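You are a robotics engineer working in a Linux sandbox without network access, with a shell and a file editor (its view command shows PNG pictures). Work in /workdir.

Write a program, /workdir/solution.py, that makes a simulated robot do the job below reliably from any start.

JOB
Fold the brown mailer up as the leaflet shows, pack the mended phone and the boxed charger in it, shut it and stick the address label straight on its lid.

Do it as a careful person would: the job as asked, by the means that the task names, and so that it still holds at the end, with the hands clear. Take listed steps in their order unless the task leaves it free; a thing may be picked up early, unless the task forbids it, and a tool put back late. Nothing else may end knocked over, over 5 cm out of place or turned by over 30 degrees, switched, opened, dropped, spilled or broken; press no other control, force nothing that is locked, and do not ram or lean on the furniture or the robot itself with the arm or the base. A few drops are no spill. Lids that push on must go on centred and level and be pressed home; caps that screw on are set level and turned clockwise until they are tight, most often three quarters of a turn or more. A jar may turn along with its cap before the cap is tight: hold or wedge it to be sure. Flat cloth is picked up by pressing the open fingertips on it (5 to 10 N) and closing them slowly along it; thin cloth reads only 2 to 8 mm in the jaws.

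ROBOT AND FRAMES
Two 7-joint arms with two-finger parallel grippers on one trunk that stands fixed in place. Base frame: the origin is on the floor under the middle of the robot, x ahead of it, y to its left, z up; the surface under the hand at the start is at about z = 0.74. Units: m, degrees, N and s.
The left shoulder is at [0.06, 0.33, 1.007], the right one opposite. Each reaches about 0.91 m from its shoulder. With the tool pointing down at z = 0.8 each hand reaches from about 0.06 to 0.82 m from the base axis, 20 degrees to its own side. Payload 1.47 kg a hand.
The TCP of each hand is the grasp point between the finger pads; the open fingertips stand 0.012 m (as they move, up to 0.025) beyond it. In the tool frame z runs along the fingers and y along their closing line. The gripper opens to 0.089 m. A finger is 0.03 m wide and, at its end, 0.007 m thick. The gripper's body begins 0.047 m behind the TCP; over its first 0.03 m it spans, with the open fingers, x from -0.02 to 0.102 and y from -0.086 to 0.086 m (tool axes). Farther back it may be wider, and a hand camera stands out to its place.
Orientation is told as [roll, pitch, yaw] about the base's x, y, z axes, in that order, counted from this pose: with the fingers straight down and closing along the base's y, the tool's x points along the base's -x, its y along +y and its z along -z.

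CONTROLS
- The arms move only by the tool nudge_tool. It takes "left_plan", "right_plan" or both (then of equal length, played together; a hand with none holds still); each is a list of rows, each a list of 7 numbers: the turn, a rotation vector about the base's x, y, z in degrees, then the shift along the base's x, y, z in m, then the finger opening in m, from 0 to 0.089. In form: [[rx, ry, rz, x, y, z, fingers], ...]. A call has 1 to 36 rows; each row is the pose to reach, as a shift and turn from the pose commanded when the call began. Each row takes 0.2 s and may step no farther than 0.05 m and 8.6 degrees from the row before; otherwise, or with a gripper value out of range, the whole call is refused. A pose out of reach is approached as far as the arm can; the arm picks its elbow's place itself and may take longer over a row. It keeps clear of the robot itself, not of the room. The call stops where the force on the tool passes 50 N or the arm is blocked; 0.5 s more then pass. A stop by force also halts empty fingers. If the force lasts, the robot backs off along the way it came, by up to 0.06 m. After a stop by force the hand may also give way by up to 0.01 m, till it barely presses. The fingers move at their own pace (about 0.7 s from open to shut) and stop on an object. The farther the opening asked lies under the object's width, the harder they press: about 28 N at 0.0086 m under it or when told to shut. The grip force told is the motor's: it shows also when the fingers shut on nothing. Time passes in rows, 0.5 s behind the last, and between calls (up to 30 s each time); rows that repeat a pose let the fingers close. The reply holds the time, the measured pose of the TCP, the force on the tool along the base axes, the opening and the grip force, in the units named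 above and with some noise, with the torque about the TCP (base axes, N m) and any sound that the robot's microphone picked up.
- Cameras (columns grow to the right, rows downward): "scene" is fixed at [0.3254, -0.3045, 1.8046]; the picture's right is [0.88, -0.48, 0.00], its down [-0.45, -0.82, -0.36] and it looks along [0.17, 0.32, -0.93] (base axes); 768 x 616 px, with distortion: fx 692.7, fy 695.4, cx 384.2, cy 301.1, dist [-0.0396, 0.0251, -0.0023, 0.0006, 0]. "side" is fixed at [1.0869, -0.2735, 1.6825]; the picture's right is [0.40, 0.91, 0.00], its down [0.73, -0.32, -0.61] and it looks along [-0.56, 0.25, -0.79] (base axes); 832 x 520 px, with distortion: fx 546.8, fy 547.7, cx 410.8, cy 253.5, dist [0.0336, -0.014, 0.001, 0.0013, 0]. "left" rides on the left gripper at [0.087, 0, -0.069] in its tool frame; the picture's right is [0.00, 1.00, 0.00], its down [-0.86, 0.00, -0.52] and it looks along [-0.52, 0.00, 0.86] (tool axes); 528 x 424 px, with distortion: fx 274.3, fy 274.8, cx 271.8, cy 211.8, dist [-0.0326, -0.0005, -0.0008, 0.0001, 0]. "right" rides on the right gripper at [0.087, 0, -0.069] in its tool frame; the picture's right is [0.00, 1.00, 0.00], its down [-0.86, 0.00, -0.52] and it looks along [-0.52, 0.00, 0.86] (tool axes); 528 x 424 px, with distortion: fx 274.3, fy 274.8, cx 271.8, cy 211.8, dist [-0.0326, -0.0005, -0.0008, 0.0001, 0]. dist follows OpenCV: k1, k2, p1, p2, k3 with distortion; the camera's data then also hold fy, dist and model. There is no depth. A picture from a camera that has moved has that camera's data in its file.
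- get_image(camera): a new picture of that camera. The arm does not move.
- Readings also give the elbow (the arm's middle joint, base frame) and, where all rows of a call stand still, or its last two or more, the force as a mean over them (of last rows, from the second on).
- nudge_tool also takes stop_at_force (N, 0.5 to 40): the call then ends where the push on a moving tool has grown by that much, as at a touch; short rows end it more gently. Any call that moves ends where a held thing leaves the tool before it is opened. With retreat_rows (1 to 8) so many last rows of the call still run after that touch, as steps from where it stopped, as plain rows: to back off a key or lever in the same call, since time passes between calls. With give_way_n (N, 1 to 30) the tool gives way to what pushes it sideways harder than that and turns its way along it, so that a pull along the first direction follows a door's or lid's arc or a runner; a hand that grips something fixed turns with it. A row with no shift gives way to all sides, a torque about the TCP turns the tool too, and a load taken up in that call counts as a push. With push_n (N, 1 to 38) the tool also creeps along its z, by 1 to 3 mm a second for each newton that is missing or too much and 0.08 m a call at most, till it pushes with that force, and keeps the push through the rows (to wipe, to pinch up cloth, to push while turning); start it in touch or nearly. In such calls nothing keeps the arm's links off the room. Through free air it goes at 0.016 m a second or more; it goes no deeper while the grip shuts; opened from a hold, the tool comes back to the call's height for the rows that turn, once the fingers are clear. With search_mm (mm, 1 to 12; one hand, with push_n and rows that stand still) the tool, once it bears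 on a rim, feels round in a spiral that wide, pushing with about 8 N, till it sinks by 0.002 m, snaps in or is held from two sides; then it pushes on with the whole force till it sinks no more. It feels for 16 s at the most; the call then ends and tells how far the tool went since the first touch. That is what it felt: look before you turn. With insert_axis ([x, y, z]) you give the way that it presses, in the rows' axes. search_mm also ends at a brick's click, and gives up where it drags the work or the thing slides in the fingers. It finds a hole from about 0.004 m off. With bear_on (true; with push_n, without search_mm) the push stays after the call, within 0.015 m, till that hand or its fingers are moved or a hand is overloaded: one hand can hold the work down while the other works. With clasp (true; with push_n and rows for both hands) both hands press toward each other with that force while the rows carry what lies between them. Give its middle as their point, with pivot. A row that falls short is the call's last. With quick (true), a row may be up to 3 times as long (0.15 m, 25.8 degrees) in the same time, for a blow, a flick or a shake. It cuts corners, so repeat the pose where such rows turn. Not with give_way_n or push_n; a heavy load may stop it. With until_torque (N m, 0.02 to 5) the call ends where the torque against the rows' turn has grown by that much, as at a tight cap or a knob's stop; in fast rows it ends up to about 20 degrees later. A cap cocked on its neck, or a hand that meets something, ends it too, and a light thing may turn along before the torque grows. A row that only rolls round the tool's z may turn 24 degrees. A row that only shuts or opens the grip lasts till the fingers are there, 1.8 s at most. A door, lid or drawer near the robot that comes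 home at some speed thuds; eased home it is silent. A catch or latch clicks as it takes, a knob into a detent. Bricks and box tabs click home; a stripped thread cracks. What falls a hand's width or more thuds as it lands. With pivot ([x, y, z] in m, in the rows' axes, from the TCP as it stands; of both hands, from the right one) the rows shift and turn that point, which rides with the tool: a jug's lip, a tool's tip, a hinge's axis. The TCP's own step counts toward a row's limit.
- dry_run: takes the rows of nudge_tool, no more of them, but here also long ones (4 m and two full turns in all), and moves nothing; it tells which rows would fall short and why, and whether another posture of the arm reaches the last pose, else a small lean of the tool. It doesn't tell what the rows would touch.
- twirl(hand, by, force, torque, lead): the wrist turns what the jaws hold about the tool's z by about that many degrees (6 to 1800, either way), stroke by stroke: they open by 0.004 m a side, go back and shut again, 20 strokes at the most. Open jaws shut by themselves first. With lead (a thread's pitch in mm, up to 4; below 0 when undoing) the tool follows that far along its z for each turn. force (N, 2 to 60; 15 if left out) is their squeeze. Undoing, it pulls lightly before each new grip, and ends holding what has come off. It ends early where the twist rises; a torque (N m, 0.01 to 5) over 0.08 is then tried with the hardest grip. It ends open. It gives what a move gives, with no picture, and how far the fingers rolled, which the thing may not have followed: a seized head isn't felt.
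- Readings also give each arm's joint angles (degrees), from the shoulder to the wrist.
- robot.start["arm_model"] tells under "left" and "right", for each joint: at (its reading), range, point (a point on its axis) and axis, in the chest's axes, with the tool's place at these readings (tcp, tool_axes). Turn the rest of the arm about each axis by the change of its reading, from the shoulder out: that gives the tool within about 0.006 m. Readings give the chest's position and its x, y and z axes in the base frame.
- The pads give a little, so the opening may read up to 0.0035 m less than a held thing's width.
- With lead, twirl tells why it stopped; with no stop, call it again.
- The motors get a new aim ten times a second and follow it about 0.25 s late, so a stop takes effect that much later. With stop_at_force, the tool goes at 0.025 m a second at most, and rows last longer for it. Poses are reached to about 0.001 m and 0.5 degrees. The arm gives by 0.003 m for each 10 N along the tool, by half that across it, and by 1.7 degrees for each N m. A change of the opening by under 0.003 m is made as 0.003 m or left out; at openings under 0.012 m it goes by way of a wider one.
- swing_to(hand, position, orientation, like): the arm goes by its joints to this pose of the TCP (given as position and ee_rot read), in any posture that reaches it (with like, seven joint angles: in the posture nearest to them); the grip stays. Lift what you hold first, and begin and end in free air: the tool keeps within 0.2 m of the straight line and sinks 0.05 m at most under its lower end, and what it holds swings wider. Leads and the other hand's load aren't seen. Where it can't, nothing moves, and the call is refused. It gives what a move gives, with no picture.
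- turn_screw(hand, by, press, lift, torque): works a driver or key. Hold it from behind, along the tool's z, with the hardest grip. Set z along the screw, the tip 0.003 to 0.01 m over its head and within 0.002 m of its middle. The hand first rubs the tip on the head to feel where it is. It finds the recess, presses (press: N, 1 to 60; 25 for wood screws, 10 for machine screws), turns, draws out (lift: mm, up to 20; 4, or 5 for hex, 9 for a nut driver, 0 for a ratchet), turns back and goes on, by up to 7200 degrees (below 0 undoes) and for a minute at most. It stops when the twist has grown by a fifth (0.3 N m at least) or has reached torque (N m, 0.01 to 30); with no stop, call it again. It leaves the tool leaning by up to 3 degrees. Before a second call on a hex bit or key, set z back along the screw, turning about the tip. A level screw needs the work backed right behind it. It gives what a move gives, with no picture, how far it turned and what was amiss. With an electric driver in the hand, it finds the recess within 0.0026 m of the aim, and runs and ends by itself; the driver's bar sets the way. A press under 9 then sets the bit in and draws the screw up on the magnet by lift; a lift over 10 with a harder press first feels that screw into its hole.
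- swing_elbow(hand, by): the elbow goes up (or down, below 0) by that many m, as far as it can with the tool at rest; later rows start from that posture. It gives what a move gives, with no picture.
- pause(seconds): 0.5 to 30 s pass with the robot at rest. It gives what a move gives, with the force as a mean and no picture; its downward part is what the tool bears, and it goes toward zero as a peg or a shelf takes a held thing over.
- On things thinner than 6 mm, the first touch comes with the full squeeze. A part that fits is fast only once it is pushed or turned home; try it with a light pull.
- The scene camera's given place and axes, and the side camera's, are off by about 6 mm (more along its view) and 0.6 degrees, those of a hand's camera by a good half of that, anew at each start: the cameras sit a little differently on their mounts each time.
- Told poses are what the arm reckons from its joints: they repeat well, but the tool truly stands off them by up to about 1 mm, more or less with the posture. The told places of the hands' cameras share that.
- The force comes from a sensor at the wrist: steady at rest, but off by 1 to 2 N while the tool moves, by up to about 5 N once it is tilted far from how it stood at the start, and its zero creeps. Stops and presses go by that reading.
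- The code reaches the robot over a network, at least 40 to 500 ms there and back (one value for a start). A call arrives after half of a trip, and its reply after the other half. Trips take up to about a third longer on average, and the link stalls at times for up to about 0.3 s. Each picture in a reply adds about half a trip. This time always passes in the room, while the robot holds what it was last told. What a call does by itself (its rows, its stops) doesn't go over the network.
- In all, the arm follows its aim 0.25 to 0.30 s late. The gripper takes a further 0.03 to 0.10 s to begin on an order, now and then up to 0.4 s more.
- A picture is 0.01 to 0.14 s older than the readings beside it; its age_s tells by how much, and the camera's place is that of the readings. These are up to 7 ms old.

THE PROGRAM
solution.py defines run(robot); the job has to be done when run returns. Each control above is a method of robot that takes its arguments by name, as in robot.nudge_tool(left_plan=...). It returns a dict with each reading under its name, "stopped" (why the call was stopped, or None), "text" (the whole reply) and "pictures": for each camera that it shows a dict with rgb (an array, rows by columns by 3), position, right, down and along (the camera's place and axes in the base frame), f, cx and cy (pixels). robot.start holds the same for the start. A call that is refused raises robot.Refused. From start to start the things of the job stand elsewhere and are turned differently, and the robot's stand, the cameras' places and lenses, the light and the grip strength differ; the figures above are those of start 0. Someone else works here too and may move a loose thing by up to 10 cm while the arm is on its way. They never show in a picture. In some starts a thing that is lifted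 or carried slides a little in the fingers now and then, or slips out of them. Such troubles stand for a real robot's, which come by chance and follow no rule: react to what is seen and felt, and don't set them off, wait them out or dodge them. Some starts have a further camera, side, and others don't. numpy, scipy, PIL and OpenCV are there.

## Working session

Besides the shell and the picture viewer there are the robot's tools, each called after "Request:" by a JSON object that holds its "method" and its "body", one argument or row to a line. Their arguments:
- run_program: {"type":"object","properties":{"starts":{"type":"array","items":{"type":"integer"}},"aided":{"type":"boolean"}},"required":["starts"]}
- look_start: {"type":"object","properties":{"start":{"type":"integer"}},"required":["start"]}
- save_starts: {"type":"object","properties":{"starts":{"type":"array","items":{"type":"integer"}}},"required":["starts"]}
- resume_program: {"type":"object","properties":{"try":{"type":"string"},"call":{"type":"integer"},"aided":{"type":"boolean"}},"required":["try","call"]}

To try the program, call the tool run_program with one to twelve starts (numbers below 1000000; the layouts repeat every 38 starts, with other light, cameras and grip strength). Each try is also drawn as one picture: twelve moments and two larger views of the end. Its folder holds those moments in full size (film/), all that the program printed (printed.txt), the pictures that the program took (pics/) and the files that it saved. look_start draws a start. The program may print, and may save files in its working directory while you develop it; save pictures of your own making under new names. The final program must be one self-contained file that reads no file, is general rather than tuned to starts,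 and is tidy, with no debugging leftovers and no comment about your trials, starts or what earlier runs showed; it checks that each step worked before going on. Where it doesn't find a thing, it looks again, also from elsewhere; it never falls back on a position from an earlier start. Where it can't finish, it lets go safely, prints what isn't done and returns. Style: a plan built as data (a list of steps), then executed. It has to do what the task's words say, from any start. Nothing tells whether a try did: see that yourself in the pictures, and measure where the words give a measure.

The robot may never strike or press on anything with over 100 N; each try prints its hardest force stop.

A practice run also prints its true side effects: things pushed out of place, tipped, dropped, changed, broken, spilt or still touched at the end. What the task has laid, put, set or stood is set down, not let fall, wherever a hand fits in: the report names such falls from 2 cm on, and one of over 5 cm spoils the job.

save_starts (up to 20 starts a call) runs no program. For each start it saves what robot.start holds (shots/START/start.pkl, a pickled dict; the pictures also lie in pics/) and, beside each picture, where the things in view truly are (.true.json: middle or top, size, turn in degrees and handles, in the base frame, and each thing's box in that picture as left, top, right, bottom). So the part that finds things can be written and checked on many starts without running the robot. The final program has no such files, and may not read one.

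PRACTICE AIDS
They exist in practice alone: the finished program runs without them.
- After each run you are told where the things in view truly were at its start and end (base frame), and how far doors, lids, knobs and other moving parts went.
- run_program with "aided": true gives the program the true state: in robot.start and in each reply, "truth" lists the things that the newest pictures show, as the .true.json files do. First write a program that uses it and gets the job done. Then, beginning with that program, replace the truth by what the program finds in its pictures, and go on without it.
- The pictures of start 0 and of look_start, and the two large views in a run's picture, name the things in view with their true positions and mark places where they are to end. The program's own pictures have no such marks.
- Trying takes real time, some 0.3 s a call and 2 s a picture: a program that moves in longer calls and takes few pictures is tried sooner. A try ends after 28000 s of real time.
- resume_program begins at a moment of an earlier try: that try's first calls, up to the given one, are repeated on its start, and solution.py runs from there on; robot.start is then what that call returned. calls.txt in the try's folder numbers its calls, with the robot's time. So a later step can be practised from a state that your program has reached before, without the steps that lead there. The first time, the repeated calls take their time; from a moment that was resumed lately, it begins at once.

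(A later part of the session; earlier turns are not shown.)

```bash
cd /workdir; sed -n 1,470p src/c_steps.py
```

```text
# ---------------------------------------------------------------- the state of the work

class Job:
    """What is known of the work, and which hand holds the mailer how."""

    def __init__(self, robot):
        self.robot, self.arms = robot, Arms(robot)
        self.sight = Sight(robot, self.arms)
        self.holding, self.locked, self.label_hold, self.setbacks = None, set(), None, 0

    @property
    def box(self):
        return self.sight.box

    def see(self, folds=None, finished=True):
        """Look at the mailer; folds are the angles toward which its creases have just been worked."""
        if not self.sight.track(folds or {}, finished):
            raise Trouble('the mailer is not in sight')
        return self.box

    def find(self, name):
        place = self.sight.find(name)
        if not place:
            raise Trouble(f'the {name} is not in sight')
        return place

    def hold(self, grip=None, hand=None):
        """Have the mailer held with this grip of this hand alone, or not at all."""
        if self.holding == (grip, hand):
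            return
        if self.holding:
            old_grip, old_hand = self.holding
            self.holding = None
            old_grip.release(self, old_hand)
        if grip:
            grip.take(self, hand)
            self.holding = grip, hand


def beside(box, hand, yaw, opening=0):
    """A pose to wait in: beside the mailer, and not too near the shoulder."""
    return box.pose(hand, (max(-10, 385 - box.x), 200, 200), yaw, opening=opening)


def wait(job, hand, yaw, opening=0):
    """Rise and go to wait beside the mailer."""
    arms = job.arms
    if arms.pose[hand][2] < TABLE + 110:
        arms.go(hand, at_height(arms.pose[hand], 150))
    arms.travel(hand, beside(job.box, hand, yaw, opening))


def make_way(job, hand, yaw, goal):
    """Wait clear of the mailer's way to the goal."""
    wait(job, hand, yaw)
    job.arms.go(hand, beside(Frame(goal.x, hand * max(hand * goal.y, hand * job.box.y), 0), hand, yaw))


def withdraw(job, hand):
    """Open the fingers a little, draw the hand back along them and up, and go to look at the mailer from the side."""
    arms, box = job.arms, job.box
    arms.sync(hand)
    if arms.pose[hand][2] < TABLE + 130:
        pose = gripped(arms.pose[hand], min(89, arms.opening(hand) + 12))
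        back = shifted(pose, -60 * attitude(pose)[:, 2])
        arms.go(hand, pose, dwell=2)
        arms.settle(hand, back, at_height(back, max(150, back[2] - TABLE)), step=15)
    outward = hand * max(0, 190 - hand * box.local(arms.pose[hand][:3])[1])
    arms.go(hand, at_height(shifted(arms.pose[hand], outward * box.axes[:, 1]), 190))
    arms.travel(hand, raised(beside(box, hand, 270, 40), 15 * job.setbacks))


def let_go(job, folds=None):
    """After a setback: bring the working hand clear, then the holding one, and look again."""
    holder = job.holding and job.holding[1]
    moves = [partial(withdraw, job, hand) for hand in SIDE if hand != holder]
    moves += [job.hold, partial(withdraw, job, holder)] if holder else []
    for move in moves + ([partial(job.see, folds, False)] if job.sight.places else []):
        with suppress(Trouble, job.robot.Refused):
            move()


# ---------------------------------------------------------------- room on the table
# A zone is (points of its outline in the mailer's axes, the height from which it is taken up).

def zone(u0, u1, v0, v1, z):
    return outline_points(rectangle(u0, u1, v0, v1), 12), z


FLAT_BLANK = [(np.concatenate([outline_points(panel.corners, 15) for panel in PANELS.values()]), 0)]
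SIDE_WORK = {RIGHT: [zone(-52, 52, -224, 224, 0), zone(-60, 140, -140, 140, 30), zone(-100, 137, -330, -93, 24)],
             LEFT: [zone(-52, 52, -125, 224, 0), zone(-60, 140, -140, 140, 30), zone(-100, 137, 93, 330, 24)]}
ROLL_WORK = [zone(-70, 60, -150, 150, 0), zone(-60, 150, -140, 140, 30), zone(-55, 55, -215, 215, 15),
             zone(-25, 60, -325, 325, 36)]
BOX_WORK = [zone(-70, 60, -100, 100, 0), zone(-70, 170, -120, 120, 40), zone(20, 125, 93, 190, 36)]


def crowding(job, frame, zones, wanted=12):
    """By how much the zones lack the wanted room from the other things when the mailer lies at this frame."""
    lack = 0
    for points, height in zones:
        points = frame.place(points)
        for place, half, top in job.sight.obstacles():
            if top > height:
                beyond = np.abs(place.local(points)[:, :2]) - half
                gaps = np.linalg.norm(np.maximum(beyond, 0), axis=1) + np.minimum(beyond.max(axis=1), 0)
                lack += max(0, wanted - gaps.min()) * (1 if height == 0 or top > 40 else 0.03)
    return lack


def roomy_place(job, zones, xs, y_range, liked, allowed=bool):
    """The square-on place for the mailer nearest to the liked one that leaves room for the zones."""
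    places = [Frame(x, y, 0) for x in xs for y in np.arange(y_range[0], y_range[1] + 1, 5)]
    return min(filter(allowed, places),
               key=lambda p: crowding(job, p, zones) + 0.02 * np.hypot(p.x - liked[0], p.y - liked[1]))


def roomy_way(job, start, goal, longest):
    """The first stretch, at most this long, of a way of frames to the goal on which the flat blank brushes nothing."""
    def way(forward, sideways, turned):
        via = Frame(start.x + forward * (goal.x - start.x), (start.y + goal.y) / 2 + sideways,
                    start.yaw + turned * (goal.yaw - start.yaw))
        return [a.toward(b, t) for a, b in ((start, via), (via, goal)) for t in (0.25, 0.5, 0.75, 1)]

    def lengths(frames):
        return np.cumsum([a.distance(b) for a, b in zip([start] + frames, frames)])

    def cost(frames):
        return sum(crowding(job, frame, FLAT_BLANK, 6) for frame in frames) + 0.1 * lengths(frames)[-1]

    best = min(itertools.starmap(way, itertools.product((0.5, 0, 1), (0, -25, 25, -50, 50), (0.5, 0.15, 0.85))), key=cost)
    return best[:max(1, np.sum(lengths(best) < longest))]


def side_place(job, hand):
    """Where the tray lies, overhanging the table's edge, while this hand works on its side."""
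    edge = job.sight.edge
    easy = np.interp(edge, (280, 480), (-40, 50))
    liked = np.clip(job.box.y, -easy, easy) if easy > 0 else hand * easy
    return roomy_place(job, SIDE_WORK[hand], [edge + 26], sorted((hand * (easy + 35), -hand * 210)), (edge, liked))


# ---------------------------------------------------------------- ways to hold the mailer

Grip = namedtuple('Grip', 'take release')


def over_base(box, hand, u, v, z):
    return box.pose(hand, (u, v, z), np.interp(hand * box.y, (80, 200), (5, 20)), opening=44)


def take_base(job, hand):
    """Press the open fingers on the floor of the tray."""
    wait(job, hand, 30)
    box = job.see()
    u, v = (16, 50) if hand == RIGHT else (0, 36)
    job.arms.go(hand, over_base(box, hand, -5, 150, 170), over_base(box, hand, -12, v, 120), over_base(box, hand, -8, v, 75))
    job.arms.press(hand, over_base(box, hand, u, v, 3), 20)
    job.see()


def release_base(job, hand):
    box = job.box
    job.arms.lift(hand)
    job.arms.go(hand, over_base(box, hand, -10, 40, 75), over_base(box, hand, -15, 50, 120),
                over_base(box, hand, -5, 150, 170), beside(box, hand, 30))


def take_side_wall(job, hand):
    """Pinch a finished double wall from above."""
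    arms = job.arms
    wait(job, hand, 180, 40)
    box = job.see()
    arms.go(hand, *[box.pose(hand, at, 180, opening=40) for at in ((-10, 170, 170), (0, 90, 130), (0, 90, 38))], dwell=1)
    arms.go(hand, box.pose(hand, (0, 90, 38)), dwell=3)
    arms.go(hand, box.pose(hand, (0, 90, 32)), step=3, dwell=1)
    if not 6 < arms.opening(hand) < 14:
        raise Trouble('the side wall is not between the fingers')
    job.see()


def release_side_wall(job, hand):
    arms, box = job.arms, job.box
    arms.go(hand, raised(arms.pose[hand], 5))
    arms.go(hand, opened(arms.pose[hand], 36), dwell=2)
    arms.go(hand, box.pose(hand, (-4, 90, 130), opening=36), box.pose(hand, (-10, 170, 170), opening=36),
            beside(box, hand, 200, 36))


def on_front_wall(job, wall, height, yaw, opening=0):
    """A hand's place, lean and opening astride a front wall at this angle; the lean keeps a locked box from tipping."""
    lean = 1 if job.locked == set(SIDE) else min(wall + 7, 87) - 90
    return (-52 - 48 * cosd(wall) + (height - 48) * sind(lean), 58, height), yaw, (lean, 0), opening


def take_front_wall(job, hand, yaw=270):
    """Pinch the front wall from above."""
    arms = job.arms
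    wait(job, hand, yaw, 34)
    box, wall = job.see(), job.sight.folds['front wall']

    def at(height, opening):
        return box.pose(hand, *on_front_wall(job, wall, height, yaw, opening))

    arms.go(hand, box.pose(hand, (-40, 160, 160), yaw, opening=34), at(100, 34), at(37, 34), dwell=1)
    arms.go(hand, at(37, 0), dwell=3)
    if box.x > job.sight.edge + 55:
        arms.go(hand, at(33, 0), step=3, dwell=1)
    if not 1.2 < arms.opening(hand) < 6:
        raise Trouble('the front wall is not between the fingers')
    job.see()


def release_front_wall(job, hand, yaw=270):
    arms = job.arms
    pose = at_height(arms.pose[hand], 37)
    arms.go(hand, pose)
    arms.go(hand, opened(pose, 26), dwell=2)
    arms.go(hand, opened(shifted(pose, -60 * attitude(pose)[:, 2]), 26), job.box.pose(hand, (-40, 160, 160), yaw, opening=26),
            beside(job.box, hand, yaw, 26))


BASE = Grip(take_base, release_base)
SIDE_WALL = Grip(take_side_wall, release_side_wall)
FRONT_WALL = Grip(take_front_wall, release_front_wall)


# ---------------------------------------------------------------- moving the mailer

def drag_blank(job):
    """Drag the blank until its front wall overhangs the table's edge; short strokes keep the fingertips off its slots."""
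    arms, edge = job.arms, job.sight.edge
    liked = min(side_place(job, RIGHT).y, np.interp(edge, (380, 480), (-20, -110)))
    goal = roomy_place(job, FLAT_BLANK, [edge + 78], (-170, np.interp(edge, (280, 380), (-10, 40))), (edge, liked))
    job.hold()
    for hand in SIDE:
        arms.travel(hand, ROOM.pose(hand, (job.box.x - 10, 160 + hand * job.box.y, 190), 270))
    hover = None
    for _ in range(18):
        start = job.see()
        if abs(start.x - goal.x) < 4 and abs(start.y - goal.y) < 14 and abs(start.yaw) < 2.5:
            return
        way = roomy_way(job, start, goal, 105)
        end = way[-1]
        slip = 0.12 * (end.origin - start.origin)
        touch = {hand: shifted(Frame(start.x, start.y, start.yaw / 2).pose(hand, (0, 124, 6), 270), -slip) for hand in SIDE}
        if hover is None or hover.distance(start) > 15:
            hover = start
            arms.move({h: [at_height(arms.pose[h], 110), at_height(touch[h], 110), at_height(touch[h], 45)] for h in SIDE},
                      dwell=1)
            continue
        arms.move({h: [at_height(touch[h], 45), raised(touch[h], 20), touch[h], raised(touch[h], -4), raised(touch[h], -8)]
                   for h in SIDE}, dwell=1)
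        job.note('preload')
        beyond = 1.12 + min(0.5, 2 / start.distance(end))
        arms.move({h: [start.carrying(arms.pose[h], start.toward(frame, beyond)) for frame in way] for h in SIDE},
                  step=9, turn=4, dwell=1)
        job.note('dragged blank')
        arms.move({h: [at_height(arms.pose[h], 45)] for h in SIDE}, dwell=1)
        for hand in SIDE:
            arms.sync(hand)
        hover = job.sight.box = end
    raise Trouble('the blank does not follow the fingers')


def slide(job, hand, goal):
    """Slide the mailer to the goal by the front wall that the hand holds."""
    arms, start = job.arms, job.box
    pose = at_height(arms.pose[hand], 38)
    way = start, Frame(start.x + np.clip(goal.x - start.x, -60, 15), goal.y, 0), goal
    arms.go(hand, *[start.carrying(pose, frame) for frame in way], step=12, turn=2, dwell=1, loaded=True)
    job.sight.box = goal


def carry(job, goal):
    """Take the mailer by its front wall, slide it to the goal and let go."""
    job.hold()
    make_way(job, RIGHT, 100, goal)
    take_front_wall(job, LEFT, 90)
    slide(job, LEFT, goal)
    release_front_wall(job, LEFT, 90)
    if job.see().distance(goal) > 12:
        raise Trouble('the mailer is not where it was slid to')


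def ready_side(job, hand):
    """Have the tray lie right for the work on one side, held by the other hand."""
    box, goal = job.box, side_place(job, hand)
    overhang = Frame(*box.place((0, hand * 146, 0))[:2], 0).x - job.sight.edge
    if not 17 < overhang < 35 or abs(box.y - goal.y) > 20 or abs(box.yaw) > 5:
        carry(job, goal)
    job.hold(BASE, -hand)


def carry_box(job):
    """Set the box back from the edge, to where there is room to finish it."""
    xs = np.arange(max(job.sight.edge + 65, 450), 561, 10)
    carry(job, roomy_place(job, BOX_WORK, xs, (-130, 60), (500, -25)))


# ---------------------------------------------------------------- folding

def scoop(box, hand, u, v, z, yaw=175, outward=0):
    """Shut fingers that slope up toward the robot, to get under card that overhangs the table's edge."""
    return box.pose(hand, (u, v, z), yaw, (-45, outward), point=(15, 0, 0))


def crease_back_wall(job):
    """Hold the back wall down and lift the floor; with the floor laid down again the back wall stays aslant."""
    arms = job.arms
    drag_blank(job)
    box = job.box
    arms.move({hand: [at_height(arms.pose[hand], max(70, arms.pose[hand][2] - TABLE)), box.pose(hand, at)]
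               for hand, at in ((LEFT, (20, 135, 130)), (RIGHT, (50, 190, 150)))})
    arms.swing(LEFT, scoop(box, LEFT, -70, 42, 110))
    hold = resting(box.pose(RIGHT, (92, 50, 3), 180, (10, 0), 50), 3)
    arms.move({RIGHT: [raised(hold, 100), raised(hold, 20)],
               LEFT: [scoop(box, LEFT, -110, 42, 60), scoop(box, LEFT, -125, 42, 30)]})
    arms.press(RIGHT, hold, 20)
    box = job.see()

    def under(points):
        return [scoop(box, LEFT, u, 42, z) for u, z in points]

    arms.settle(LEFT, *under([(-125, -17)]))
    arms.go(LEFT, *under([(-99, -17)]), dwell=1)
    arms.go(LEFT, *under(arc((51.5, 1.5), 148, range(0, 96, 5), -1, 1.5)), step=15, dwell=1)
    arms.go(LEFT, *under(arc((51.5, 1.5), 148, range(90, 29, -6), -1, 1.5) + [(-125, 70)]), step=20)
    arms.lift(RIGHT, 30)
    down = [(92, 150)] + arc((51.5, 1.5), 85, range(60, 4, -5), -1, -8)
    arms.move({RIGHT: [box.pose(RIGHT, (u, 50, z)) for u, z in down], LEFT: [arms.pose[LEFT], *under([(-125, 30)])]},
              step=20, dwell=1)
    arms.lift(RIGHT, 40)
    arms.move({RIGHT: [at_height(arms.pose[RIGHT], 150), box.pose(RIGHT, (40, 170, 190))],
               LEFT: [at_height(arms.pose[LEFT], 110), *under([(-70, 115)])]})


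def stand_back_wall(job):
    """Bend the back wall far over the floor, so that it springs back to upright."""
    arms, box = job.arms, job.box
    arms.swing(RIGHT, box.pose(RIGHT, (150, 104, 200), 270))
    arms.swing(LEFT, box.pose(LEFT, (-50, 20, 130), -85, (-55, 0)))
    hold = resting(box.pose(LEFT, (-30, -20, 3), -85, (-55, 0)), 3)
    arms.go(LEFT, raised(hold, 40))
    arms.press(LEFT, hold, 22)
    box = job.see()

    def at(u, v, z):
        return box.pose(RIGHT, (u, v, z), 270)

    def on_wing(angle):
        return at(65.5 + 151 * cosd(angle), 104, 151 * sind(angle) - np.interp(angle, (50, 90), (32, 17)))

    def on_back(angle, radius=134, v=104):
        return at(59.5 + radius * cosd(angle), v, radius * sind(angle) + 2)

    arms.settle(RIGHT, at(194, 104, 140), at(200, 104, 55))
    arms.go(RIGHT, *map(on_wing, range(37, 90, 4)), *map(on_back, range(93, 130, 4)),
            on_back(128, 100, 60), on_back(130, 54, 25), step=15, dwell=1)
    arms.go(RIGHT, at(25, 25, 43), at(15, 25, 30), step=12, dwell=1)
    arms.go(RIGHT, at(10, 25, 30), step=1, dwell=6, push_n=28)
    arms.go(RIGHT, at(18, 25, 38), at(35, 25, 50), at(70, 25, 55), at(150, 25, 55), at(150, 104, 130), step=20)
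    arms.go(RIGHT, at(140, 200, 200), at(0, 210, 200))
    arms.lift(LEFT)
    arms.go(LEFT, box.pose(LEFT, (-70, 20, 130), -85, (-55, 0)))


def stand_front_wall(job):
    """Scoop the front wall up at the table's edge and bend it over the floor."""
    arms = job.arms
    if not 66 < job.box.x - job.sight.edge < 89 and job.sight.folds['front wall'] < 20:
        drag_blank(job)
    arms.travel(LEFT, scoop(job.box, LEFT, -75, 42, 115))
    arms.go(LEFT, scoop(job.box, LEFT, -125, 42, 40))
    job.hold(BASE, RIGHT)
    box = job.box

    def under(points):
        return [scoop(box, LEFT, u, 42, z) for u, z in points]

    arms.settle(LEFT, *under([(-125, 40), (-125, -17)]))
    arms.go(LEFT, *under([(-97, -17), (-97, 10)] + arc((-51.5, 1.5), 50, range(25, 134, 6), -1, 2)), step=12, dwell=1)
    arms.go(LEFT, shifted(arms.pose[LEFT], (6, 0, -5)), step=1, dwell=4, push_n=24, insert_axis=[0, 0, -1])
    arms.go(LEFT, *under(arc((-51.5, 1.5), 50, range(125, 64, -15), -1, 2) + [(-110, 70), (-95, 100)]),
            scoop(box, LEFT, -75, 100, 125))
    job.hold()


def fold_ear(job, hand, end):
    """Push one ear (end: -1 front, 1 back) far into the tray from the side, so that it springs back to square."""
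    arms = job.arms
    ready_side(job, hand)
    box, dodge = job.box, 20 if end > 0 else 0

    def at(inward, v, z=31, away=0):
        away -= np.interp(box.x, (310, 370), (12, 0)) if end < 0 else 0
        return box.pose(hand, (end * (51.5 - inward), v, z), 100 + away, (-away, 55 - abs(away) / 6), point=(15, 0, 0))

    if arms.pose[hand][2] > TABLE + 100:
        arms.travel(hand, at(40 if end < 0 else 63, 190, 160))
    arms.go(hand, at(-30, 150, 70 if end < 0 else 80), at(-30, 150, 50), at(-32, 127), dwell=1)
    arms.go(hand, at(-8, 127), at(10, 124), at(24, 110, 34), at(34, 91, 38, dodge / 4), at(35, 73, 37, dodge * 0.6),
            at(27, 62, 34, dodge), at(15, 56, 31, dodge), step=10, dwell=2)
    arms.go(hand, at(27, 62, 34, dodge), at(35, 74, 35, dodge * 0.6), at(38, 84, 80, dodge * 0.6), at(38, 150, 80), step=20)


def raise_side(job, hand):
    """Scoop one side's flap up at the table's edge, so that it stays aslant."""
    arms = job.arms
    ready_side(job, hand)
    box = job.box

    def at(u, v, z):
        return scoop(box, hand, u, v, z, 170, -14)

    def lifting(angles):
        return [at(-36, v, z - 14) for v, z in arc((93.3, 1.5), 53, angles, 1, 6)]

    if arms.pose[hand][2] < TABLE + 100:
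        arms.go(hand, box.pose(hand, (-11.5, 190, 160), 100, (0, 55), point=(15, 0, 0)))
    arms.travel(hand, at(-30, 150, 135))
    arms.settle(hand, at(-60, 146, 80), at(-66, 146, 30), at(-66, 146, -17))
    arms.go(hand, at(-38, 146, -17), *lifting(range(5, 81, 5)), step=10, dwell=1)
    arms.go(hand, *lifting((70, 55, 40, 25)), at(-75, 146, 20), at(-75, 140, 80), at(-60, 140, 150), step=25)


def handy(box):
    """Whether the right hand can hold the front wall with its camera turned outward."""
    ahead, inward = box.place((-55, -58, 0))[:2] - RIGHT_SHOULDER
    return np.hypot(ahead, inward) > 315 and inward < 1.1 * ahead


def square_tray(job):
    """Set the tray back from the edge, hold its front wall upright and push its back wall upright by a wing."""
    arms = job.arms
    xs = np.arange(max(job.sight.edge + 62, 380), 561, 10)
    goal = roomy_place(job, ROLL_WORK, xs, (-190, 60), (460, -25), handy)
    job.note(f'style room {goal.x} {goal.y} {crowding(job, goal, ROLL_WORK):.0f} {handy(job.box)}')
    if not handy(job.box):
        carry(job, goal)
    job.hold()
    make_way(job, LEFT, 180, goal)
    job.hold(FRONT_WALL, RIGHT)
    slide(job, RIGHT, goal)
    arms.go(RIGHT, *[goal.pose(RIGHT, *on_front_wall(job, 87, height, 270)) for height in (37, 33)], step=3, turn=3, dwell=1)
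    box = job.see({'front wall': 87, 'right outer wall': 32})

    def behind(u, v, z=112):
        return box.pose(LEFT, (u, v, z), 180, (0, 40), point=(-15, 0, 0))

    arms.go(LEFT, behind(0, 215, 160), behind(125, 190, 130), behind(125, 104))
    arms.go(LEFT, behind(44, 104), step=14, dwell=1)
    job.note('pushed')
    arms.go(LEFT, behind(95, 104), behind(95, 190, 130), behind(0, 215, 150), step=25)


def roll_side(job, hand, grip):
    """Raise one outer wall, roll the inner wall over the ears and press its tab into the slot."""
    if hand in job.locked:
        return
    job.hold(grip, -hand)
    arms, box, clicks = job.arms, job.box, job.arms.clicks

    def straddling(angle, radius, outer):
        """One finger lies on the outer wall at this height, the other is at this angle and radius from its top."""
        inner, outer = np.array([93.3 - radius * sind(angle), 62.5 + radius * cosd(angle)]), np.array([95, outer])
        gap = inner - outer
        return box.pose(hand, (6, *(inner + outer) / 2), 180, (0, np.degrees(np.arctan2(gap[1], -gap[0]))), np.hypot(*gap))

    def on_outer_wall(lean, height, opening):
```

```bash
cd /workdir; sed -n 470,930p src/c_steps.py
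```

```text
    def on_outer_wall(lean, height, opening):
        at = (6, 93.3 + height * sind(lean) + 1.5 * cosd(lean), 1.5 + height * cosd(lean) - 1.5 * sind(lean))
        return box.pose(hand, at, 180, (0, lean), opening, (0, -opening / 2, 0))

    def inside(z, v, lean=0, opening=89, yaw=200, u=12):
        return box.pose(hand, (u, v, z), yaw, (0, lean), opening, (15, opening / 2, 0))

    def entering(v, z, lean, opening):
        return box.pose(hand, (6, v + opening / 2 * cosd(lean), z - opening / 2 * sind(lean)), 180, (0, lean), opening)

    arms.travel(hand, entering(215, 150, 40, 0))
    arms.go(hand, entering(235, 100, 40, 0), entering(228, 32, 40, 0))
    arms.go(hand, *itertools.starmap(entering, ((208, 35, 40, 0), (196, 56, 42, 0), (174, 82, 48, 10), (152, 99, 54, 25),
                                                (128, 106, 60, 45), (104, 96, 60, 45), (78, 86, 60, 45))), step=12, dwell=1)
    arms.go(hand, *itertools.starmap(straddling, ((60, 30, 45), (90, 30, 45), (105, 30, 41), (120, 30, 39), (135, 31, 38),
                                                  (146, 30, 38))), step=6, turn=6, dwell=1)
    job.note('first push')
    # Squeezing the free end toward the outer wall moves the bend from the top crease into the inner one.
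    arms.go(hand, on_outer_wall(2, 42, 45), on_outer_wall(8, 50, 80), on_outer_wall(20, 55, 80), step=10)
    arms.go(hand, on_outer_wall(20, 55, 68), gripped(on_outer_wall(20, 55, 63), 52), step=3, dwell=3)
    job.note('squeezed')
    arms.go(hand, gripped(on_outer_wall(20, 48, 63), 57), gripped(on_outer_wall(20, 30, 62), 56),
            gripped(on_outer_wall(20, 16, 58), 52), step=6, dwell=1)
    job.note('dragged')
    arms.go(hand, on_outer_wall(20, 24, 60), on_outer_wall(20, 26, 80), step=5, dwell=1)
    arms.go(hand, on_outer_wall(20, 52, 82), straddling(68, 75, 50), straddling(45, 66, 48), straddling(45, 45, 46),
            step=12, dwell=1)
    arms.go(hand, straddling(75, 44, 45), straddling(100, 41, 43), step=8, dwell=1)
    arms.go(hand, straddling(120, 37, 40), straddling(135, 33, 38), straddling(146, 30, 38), step=6, turn=6, dwell=1)
    job.note('second push')
    # The inner finger leads the tab over the slot while the open hand's knuckle presses on the ridge.
    arms.go(hand, inside(37, 77, 0, 30, 180, 22), inside(37, 77, 0, 55, 185, 20), inside(34, 77), inside(22, 78, -3),
            inside(18, 87, -7), inside(15, 94, -8), step=7, turn=4, dwell=2)
    for depth in (-2, -7, -11, -14, -17):
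        arms.go(hand, inside(depth, 95, -8), step=3, dwell=1)
        job.note('lock')
        if arms.clicks > clicks:
            job.locked.add(hand)
        if arms.force(hand)[2] > (27 if hand in job.locked else 41):
            break
    arms.go(hand, inside(4, 88, -4), inside(20, 78), step=6)
    arms.settle(hand, inside(40, 76), inside(90, 76), inside(160, 120), beside(box, hand, 200, 89), step=25)
    if hand not in job.locked:
        raise Trouble('the tab has not clicked into its slot')


def fold_wing(job, hand):
    """Sweep one wing of the lid forward and pinch it flat on the lid; it springs back to square."""
    arms = job.arms
    job.hold()
    wait(job, hand, 270, 30)
    job.hold(FRONT_WALL, -hand)
    box, lid = job.box, 55 - 7 * job.setbacks

    def at(u, v, z, opening=0, point=(0, 0, 0)):
        return box.pose(hand, (u, v, z), 270, (0, 52), opening, point)

    def sweeping(angle, radius=42, behind=9):
        u = lid - radius * sind(angle) + 2 * cosd(angle) + 6.5 * (angle < 90)
        opening = max(lid + behind - u, 0)
        return at(u, 82 + radius * cosd(angle) + 2 * sind(angle), 121, opening, (-15, -opening / 2, 0))

    arms.go(hand, at(20, 175, 175), at(75, 170, 150), at(75, 123, 121, point=(-15, 0, 0)), dwell=1)
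    arms.go(hand, *map(sweeping, range(0, 101, 20)), sweeping(120, 39), step=10, dwell=1)
    arms.go(hand, sweeping(135, 36, 6), sweeping(150, 34, 4), at(lid - 1.5, 52, 121, point=(-15, 0, 0)), step=8, dwell=4)
    job.note('wing pinched')
    if not 4.5 < arms.opening(hand) < 16:
        raise Trouble('the wing is not between the fingers')
    arms.go(hand, sweeping(150, 33, 5), sweeping(130, 34), sweeping(105, 40), sweeping(80, 45), at(25, 150, 160, 50), step=14)
    arms.go(hand, box.pose(hand, (0, 170, 200), 270, (0, 20), 40))


def on_lid(lid, radius, gap=0):
    """The (u, z) of a point of the lid at this angle (0: upright, 90: shut), or this far off its outer face."""
    return np.array([52 - radius * sind(lid) + gap * cosd(lid), 62.5 + radius * cosd(lid) + gap * sind(lid)])


def fold_tuck(job):
    """Pinch the tuck flap and bend it, while the lid is swung back out of the way of the packing."""
    arms = job.arms
    job.hold(FRONT_WALL, LEFT)
    box, start = job.box, (job.sight.folds['lid'], job.sight.folds['tuck flap'])

    def at(lid, tuck, opening=0):
        u, z = on_lid(lid, 100) + (1.2, 0) + 18 * np.array([-sind(lid + tuck), cosd(lid + tuck)])
        return box.pose(RIGHT, (u, 45, z), 270, (-lid - tuck, 0), opening)

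    def between(first, last, count):
        return [at(*angles) for angles in np.linspace(first, last, count + 1)[1:]]

    arms.travel(RIGHT, box.pose(RIGHT, (20, 170, 250), 270, (0, 20), 40))
    arms.go(RIGHT, at_height(at(*start, 40), 240), at(*start, 40), dwell=1)
    arms.go(RIGHT, at(*start), dwell=4)
    if not 1.2 < arms.opening(RIGHT) < 6:
        raise Trouble('the tuck flap is not between the fingers')
    arms.go(RIGHT, *between(start, (-50, 50), 5), *between((-50, 50), (-95, 112), 5), step=12, dwell=1)
    arms.go(RIGHT, *between((-95, 112), (-50, 60), 4), step=15)
    arms.go(RIGHT, at(-50, 60, 30), dwell=2)
    arms.go(RIGHT, shifted(arms.pose[RIGHT], (-10, 0, 60)), box.pose(RIGHT, (20, 200, 220), 270, opening=30))


# ---------------------------------------------------------------- packing

def grasp_for(place):
    """The right hand's yaw for closing across a thing, and the lean along the thing that brings a far one in reach."""
    yaw = (place.yaw - 70) % 180 + 70
    outward = np.array([place.x, place.y]) - RIGHT_SHOULDER
    lack = np.degrees(max(0, np.linalg.norm(outward) - 690) / 270)
    share = outward @ (cosd(yaw), sind(yaw)) / np.linalg.norm(outward)
    return yaw, -np.clip(lack * share / max(share ** 2, 0.1), -18, 18)


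def set_down(arms, hand, lowest, opening):
    """Lower what the hand holds until it is borne, and open the fingers."""
    arms.go(hand, at_height(arms.pose[hand], lowest), step=4, loaded=True, stop_at_force=3)
    arms.go(hand, raised(arms.pose[hand], 1))
    arms.go(hand, gripped(arms.pose[hand], opening), dwell=2)


def over_thing(place, z, opening):
    yaw, lean = grasp_for(place)
    return np.array([place.x, place.y, TABLE + z, yaw, lean * cosd(yaw), lean * sind(yaw), opening])


def by_the_box(job):
    """The right hand, turned as it is, beside the box and clear of the open lid."""
    return np.r_[job.box.place((-25, -200, 150)), job.arms.pose[RIGHT][3:]]


def go_over(job, place, z, opening):
    """Bring the right hand over a place; to and from the box it goes round the open lid."""
    pose = job.arms.pose[RIGHT]
    detour = any(np.linalg.norm(job.box.local(point)[:2]) < 100 for point in (pose[:3], place.origin))
    job.arms.go(RIGHT, at_height(pose, max(130, pose[2] - TABLE)), *[by_the_box(job)] * detour,
                over_thing(place, 130, opening), over_thing(place, z, opening), dwell=1)


def look_for(job, name, opening):
    """Look for a thing from above its last place, then from beside and above the box."""
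    box = job.box
    for lookout in job.sight.places[name], Frame(box.x - 25, box.y - 200, 90), Frame(box.x - 20, box.y, 90):
        go_over(job, lookout, 130, opening)
        place = job.sight.find(name)
        if place:
            return place
    raise Trouble(f'the {name} is not in sight')


def hover_over(job, name, opening):
    """Bring the open fingers just above a thing, following it if it is moved.  Returns its place, or None if it is packed."""
    for _ in range(5):
        aimed = look_for(job, name, opening)
        if job.sight.in_mailer(aimed):
            return None
        go_over(job, aimed, 60, opening)
        place = job.sight.find(name)
        if place and np.hypot(place.x - aimed.x, place.y - aimed.y) < 10:
            return place
    raise Trouble(f'the {name} does not stay in one place')


def lay_in_box(job, name, place):
    """Take a thing from its place and lay it in the middle of the box."""
    arms, sight, width = job.arms, job.sight, THINGS[name].size[1]
    (yaw, lean), foot, floor = grasp_for(place), sight.ground(name, place)[0], sight.ground(name, job.box)[0]
    bite = 5 + 15 * sind(abs(lean))

    def in_box(u, v, z, opening=width - 12):
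        frame = Frame(*job.box.place((u, v, 0))[:2], job.box.yaw + (90 if yaw < 180 else 270))
        return gripped(frame.pose(LEFT, (0, 0, z + bite), 0, (lean, 0), width), opening)

    def carried(*way, step):
        arms.go(RIGHT, *way, step=step, dwell=1, loaded=True)
        if abs(arms.opening(RIGHT) - width) > 5:
            raise Trouble(f'the {name} is not between the fingers')

    arms.go(RIGHT, over_thing(place, 45, width + 22), over_thing(place, foot + bite, width + 22), step=15, dwell=1)
    arms.go(RIGHT, gripped(over_thing(place, foot + bite, width), width - 12), dwell=3)
    carried(at_height(arms.pose[RIGHT], 36 + bite), step=15)
    carried(in_box(-25, -180, 36), step=25)
    job.see()
    carried(in_box(-20, -175, 80), in_box(-20, 0, 80), in_box(0, 0, 72), in_box(0, 0, floor + 16), step=20)
    set_down(arms, RIGHT, floor + bite - 5, width + 8)
    arms.go(RIGHT, raised(arms.pose[RIGHT], 20), in_box(-10, 0, 115, width + 8), step=25, dwell=1)
    sight.places[name] = Frame(job.box.x, job.box.y, job.box.yaw + 90)
    if not sight.in_mailer(job.find(name)):
        raise Trouble(f'the {name} is not in the box')


def put_back(job, name, place):
    """Set a thing that is still in the fingers down where it was taken."""
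    arms, width = job.arms, THINGS[name].size[1]
    if abs(arms.opening(RIGHT) - width) < 5:
        arms.sync(RIGHT)
        hold = gripped(over_thing(place, job.sight.ground(name, place)[0] + 25, width), width - 12)
        arms.go(RIGHT, at_height(arms.pose[RIGHT], 95), at_height(hold, 95), hold, step=20, loaded=True)
        set_down(arms, RIGHT, 0, width + 20)


def pack(job, name):
    """Pack a thing, unless it already lies in the box."""
    job.hold()
    job.arms.go(LEFT, job.box.pose(LEFT, (-20, 230, 170), 270, opening=89))
    place = hover_over(job, name, THINGS[name].size[1] + 26)
    if place:
        try:
            lay_in_box(job, name, place)
        except Trouble:
            put_back(job, name, place)
            raise
    job.arms.go(RIGHT, by_the_box(job))


# ---------------------------------------------------------------- shutting

def shut_lid(job):
    """Fork lid and tuck flap, fold the flap under, lead it in behind the front wall and press the lid home."""
    arms = job.arms
    job.hold()
    arms.travel(RIGHT, job.box.pose(RIGHT, (-25, 200, 170), 270, opening=44))
    box = job.see()
    if job.sight.folds['lid'] > -30:
        raise Trouble('the lid does not lean back far enough to be forked')

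    def fork(lid, tuck, lean=0, opening=None):
        """The front finger lies on the tuck flap, the rear one on the lid or at this opening from the front one."""
        flap = lid + tuck
        normal, across = np.array([cosd(flap), sind(flap)]), np.array([cosd(lean), -sind(lean)])
        clear = 1.5 + max(0, 6.5 * across @ normal, 12.5 * across @ normal - 9 * sind(flap + lean))
        front = on_lid(lid, 100) + 37 * np.array([-sind(flap), cosd(flap)]) + clear * normal
        if opening is None:
            outer = np.array([cosd(lid), sind(lid)])
            opening = (on_lid(lid, 0, 1.5) - front) @ outer / (across @ outer)
        u, z = front + across * opening / 2
        return box.pose(RIGHT, (u, -25, z), 270, (lean, np.interp(lid, (-40, -3), (25, 0))), opening)

    def leading(front, lid, radius=56):
        rear = on_lid(lid, radius, 1.5)
        gap, (u, z) = rear - front, (rear + front) / 2
        return box.pose(RIGHT, (u, -25, z), 270, (-np.degrees(np.arctan2(gap[1], gap[0])), 0), np.hypot(*gap))

    def backstop(u, v, z):
        return box.pose(LEFT, (u, v, z), 180, (0, 50), point=(-15, 0, 0))

    start = fork(-49, 56, 0, 44)
    arms.move({RIGHT: [box.pose(RIGHT, (110, 190, 200), 270, (0, 25), 44), box.pose(RIGHT, (175, 150, 170), 270, (0, 25), 44),
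                       shifted(start, 15 * box.axes[:, 0]), start],
               LEFT: [box.pose(LEFT, (0, 200, 170), 200, (0, 20)), backstop(70, 180, 135)]})
    rising = (-40, 57), (-30, 61), (-15, 70), (-5, 82), (-2, 100), (0, 118)
    arms.go(RIGHT, *[fork(lid, tuck, 0, 44) for lid, tuck in rising], step=14, dwell=1)
    arms.go(RIGHT, fork(10, 118, 0, 44))
    arms.go(LEFT, backstop(70, 117, 85), backstop(64, 40, 28), backstop(54, 40, 28), dwell=1)
    arms.go(RIGHT, fork(12, 118, 0, 41), fork(15, 120), fork(22, 120), fork(30, 120), step=10, dwell=1)
    arms.go(RIGHT, fork(40, 120, -2), fork(46, 120, -7), fork(52, 119, -11), step=8, dwell=1)
    arms.go(RIGHT, fork(57, 118, -15), leading((-40, 74), 66), leading((-43, 70), 75), step=5, turn=4, dwell=1)
    arms.go(RIGHT, leading((-54, 69), 82), leading((-68, 66), 88, 60), step=5, turn=4, dwell=1)
    pressed = raised(arms.pose[RIGHT], -12)
    arms.go(RIGHT, pressed, pressed, raised(pressed, 14), step=3)
    arms.move({RIGHT: [raised(pressed, 40), box.pose(RIGHT, (0, 170, 170), 270, opening=70)],
               LEFT: [backstop(66, 40, 28), backstop(70, 170, 135)]}, step=20, dwell=1)


# ---------------------------------------------------------------- labelling

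def pinching(frame, swivel, pitch, u, z, opening=0):
    """The left hand at the near edge of a label in this frame, with the foremost corner of its lower pad at (u, z).

    The hand swivels in the plane of its pads, which leaves the label's bend as it is.
    """
    pose = frame.pose(LEFT, (0, 0, 0), 270, (pitch - 90, 0), opening)
    normal = attitude(pose)[:, 1] * np.sign(attitude(pose)[2, 1])
    axes = rot(normal, swivel) @ attitude(pose)
    bite = frame.place((u, 18 - 8 * np.sign(swivel) + 0.45 * max(swivel, 0), z)) + abs(swivel) / 8 * attitude(pose)[:, 2]
    return pose_like(pose, bite + 15 * np.sign(swivel) * axes[:, 0] + normal * opening / 2, axes)


def label_grasp(job, label):
    """The plainest swivel and pitch that reach the label and the lid, and the arm's posture at both."""
    arms, wall = job.arms, max(420, label.y + 110)
    grasps = itertools.product((0, 10, -10, 20, -20, 30), (40, 50, 60))
    for swivel, pitch in sorted(grasps, key=lambda grasp: abs(grasp[0]) + 1.5 * grasp[1]):
        picking = [pinching(label, swivel, pitch, *at) for at in ((-45, 160), (-50, 62), (-14, 62))]
        laying = [pinching(job.box, swivel, 40, *at) for at in ((-10, 160), (-11, 69), (-60, 95))]
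        picks = arms.safe_postures(LEFT, picking, wall)
        lays = picks and arms.safe_postures(LEFT, laying, wall)
        pairs = [(pick, lay) for pick in picks for lay in lays if arms.lowest(LEFT, pick, lay) > 125]
        if pairs:
            return swivel, pitch, *min(pairs, key=lambda pair: np.abs(pair[0] - pair[1]).max())
    raise Trouble('the label cannot be reached')


def on_lid_top(box, u, v, z, lean=0):
    """The shut right hand over the shut lid."""
    return box.pose(RIGHT, (u, v, z), 270, (lean, 0), point=(0, 6.5 * (lean > 0), 0))


def look_for_label(job, laid=False):
    """Look for the label from beside its feeder, from between that and the box, and from beside the box."""
    offered, box = job.sight.on_feeder(), job.box
    lookouts = [(offered.x - 45, offered.y - 80), (offered.x, (offered.y + box.y) / 2 + 50), (box.x - 20, box.y + 120)]
    for x, y in lookouts[::-1] if laid else lookouts:
        job.arms.travel(LEFT, ROOM.pose(LEFT, (max(x, 400), y, 195)))
        label = job.sight.find('label')
        if label:
            return label
    raise Trouble('the label is not in sight')


def peel_label(job, label):
    """Pinch the label's free edge and peel it off its feeder.  Returns the swivel, and the posture for laying it."""
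    arms = job.arms
    for _ in range(3):
        swivel, pitch, pick, lay = label_grasp(job, label)
        job.note(f'style {swivel} {pitch} {pick.round()} {lay.round()}')
        arms.swing(LEFT, pinching(label, swivel, pitch, -45, 160), pick)
        aimed, label = label, job.find('label')
        if label.distance(aimed) < 20:
            break
    at = partial(pinching, label, swivel, pitch)
    arms.go(LEFT, at(-50, 62, 30), at(-14, 62, 30), step=15, dwell=1)
    arms.go(LEFT, at(-14, 72, 24), at(-14, 80, 14), step=4, dwell=1)
    arms.go(LEFT, at(-14, 80), dwell=4)
    arms.go(LEFT, at(-22, 92), at(-40, 118), step=5)
    arms.go(LEFT, at(-45, 160), step=15, dwell=1)
    if job.sight.find('label'):
        raise Trouble('the label is still on its feeder')
    return swivel, lay


def lay_label(job):
    """Lay the label on the middle of the lid, and hold its far edge down while the fingers leave it."""
    arms = job.arms
    arms.travel(RIGHT, on_lid_top(job.box, 60, 190, 170, 20))
    if not job.label_hold:
        wait(job, LEFT, 180)
        label = look_for_label(job)
        if job.sight.in_mailer(label):
            return
        job.label_hold = peel_label(job, label)
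    swivel, lay = job.label_hold
    arms.swing(LEFT, pinching(job.box, swivel, 40, -10, 160), lay)
    box, job.label_hold = job.see(), None
    at, pressing = partial(pinching, box, swivel, 40), partial(on_lid_top, box)
    arms.go(LEFT, at(-4, 92), step=10, dwell=1)
    job.note('near')
    arms.go(LEFT, at(-4, 86), at(-8, 78), at(-11.5, 69), step=3, dwell=1)
    arms.go(RIGHT, pressing(30, 22, 105, 30), pressing(17, 22, 72, 30), dwell=1)
    arms.go(RIGHT, pressing(17, 22, 56, 30), step=3, dwell=1)
    job.note('pressed')
    arms.go(LEFT, at(-11.5, 69, 14), dwell=2)
    arms.go(LEFT, at(-30, 70, 14), step=4)
    arms.go(LEFT, at(-60, 95, 14), at(-40, 165, 14), step=15)
    job.note('withdrawn')
    arms.go(RIGHT, pressing(17, 22, 75, 30), step=10)
    arms.go(RIGHT, pressing(60, 150, 130, 20), beside(box, RIGHT, 270))
    if not job.sight.in_mailer(look_for_label(job, laid=True)):
        raise Trouble('the label is not on the lid')


def press_label(job):
    """Press the label down all over, and see that it lies straight."""
    arms, label = job.arms, job.sight.places['label']
    wait(job, LEFT, 180)
    arms.go(RIGHT, on_lid_top(label, 15, 30, 130), on_lid_top(label, 15, 30, 80))
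    for u, v in itertools.product((15, 0, -15), (30, 0, -30)):
        arms.go(RIGHT, *[on_lid_top(label, u, v, z) for z in (72, 65, 58, 58, 72)], step=7)
    arms.go(RIGHT, on_lid_top(label, 0, 0, 100), on_lid_top(job.box, 0, 150, 150), dwell=1)
    label, box = look_for_label(job, laid=True), job.see()
    off, skew = np.linalg.norm(box.local(label.origin)), abs(label.yaw - box.yaw)
    print(f'The label lies {off:.0f} mm off the middle of the lid and {skew:.1f} degrees askew.')
    if off > 20 or skew > 6:
        raise Trouble('the label is not straight on the middle of the lid')


# ---------------------------------------------------------------- the plan

def survey(job):
    """Look at the flat blank from several sides, which also trues up the cameras, and find the other things."""
    arms, views = job.arms, []
    elsewhere = job.setbacks * np.array([-15, 30, 20])
    for at, yaw, cameras in (((430, 230, 230), 180, CAMERAS), ((630, 320, 250), 180, CAMERAS),
                             ((520, 170, 200), 75, CAMERAS[1:]), ((540, 190, 220), 270, CAMERAS)):
        poses = {hand: ROOM.pose(hand, at + elsewhere, yaw, opening=89) for hand in SIDE}
        for hand in SIDE if not views else ():
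            arms.swing(hand, poses[hand])
        arms.move({hand: [pose] for hand, pose in poses.items()}, dwell=1)
        views += job.sight.pictures(cameras)
    job.sight.survey(views)


# folds: the angles that creases are to have after the step; slack: by how much they may fall short.
Step = namedtuple('Step', 'name action arguments folds slack', defaults=((), {}, 18))


def pair(part, angle):
    return {sided(hand, part): angle for hand in SIDE}


def side_steps(hand):
    side = SIDE[hand]
    return [Step(f'fold the {side} front ear in', fold_ear, (hand, -1), {f'{side} front ear': 85, 'front wall': 71}),
            Step(f'fold the {side} back ear in', fold_ear, (hand, 1), {f'{side} back ear': 78, 'back wall': 71}),
            Step(f'raise the {side} side', raise_side, (hand,), {f'{side} outer wall': 38})]


def double_wall(hand):
    return {'front wall': 88, 'back wall': 86, sided(hand, 'front ear'): 89, sided(hand, 'back ear'): 87,
            sided(hand, 'outer wall'): 89, sided(hand, 'wall top'): 88, sided(hand, 'inner wall'): 91}


PLAN = [
    Step('find the things', survey),
    Step('crease the back wall', crease_back_wall, (), {'back wall': 35}, 10),
    Step('stand the back wall up', stand_back_wall, (), {'back wall': 79, **pair('back ear', -10)}),
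    Step('stand the front wall up', stand_front_wall, (), {'front wall': 76}),
    *side_steps(RIGHT),
    *side_steps(LEFT),
    Step('stand the long walls upright', square_tray, (), {'back wall': 81}, 8),
    Step('roll the left wall down and lock it', roll_side, (LEFT, FRONT_WALL), double_wall(LEFT)),
    Step('roll the right wall down and lock it', roll_side, (RIGHT, SIDE_WALL), double_wall(RIGHT)),
    Step('set the box where there is room', carry_box),
    Step('fold the left wing', fold_wing, (LEFT,), {'left lid wing': 93}),
    Step('fold the right wing', fold_wing, (RIGHT,), {'right lid wing': 93}),
    Step('fold the tuck flap', fold_tuck, (), {'tuck flap': 55, 'lid': -45}),
    Step('pack the phone', pack, ('phone',)),
    Step('pack the charger', pack, ('charger',)),
    Step('shut the lid', shut_lid, (), {'lid': 91, 'tuck flap': 88}, 10),
    Step('lay the label on the lid', lay_label),
    Step('press the label down', press_label),
]
TRIES = 3


def attempt(job, step):
    """Do a step once and check it.  Returns what is amiss, or None."""
    try:
        step.action(job, *step.arguments)
        if step.folds:
            job.see(step.folds)
    except (Trouble, job.robot.Refused) as trouble:
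        let_go(job, step.folds)
        return str(trouble)
    short = [name for name, angle in step.folds.items() if np.sign(angle) * (angle - job.sight.folds[name]) > step.slack]
    return 'not folded far enough: ' + ', '.join(short) if short else None


def run(robot):
    job = Job(robot)
    for index, step in enumerate(PLAN):
        for job.setbacks in range(TRIES):
            amiss = attempt(job, step)
            print(f'{step.name}: {amiss or "done"}')
            if not amiss:
                break
        else:
            let_go(job)
            print('Not done:', '; '.join(rest.name for rest in PLAN[index:]))
            return
```

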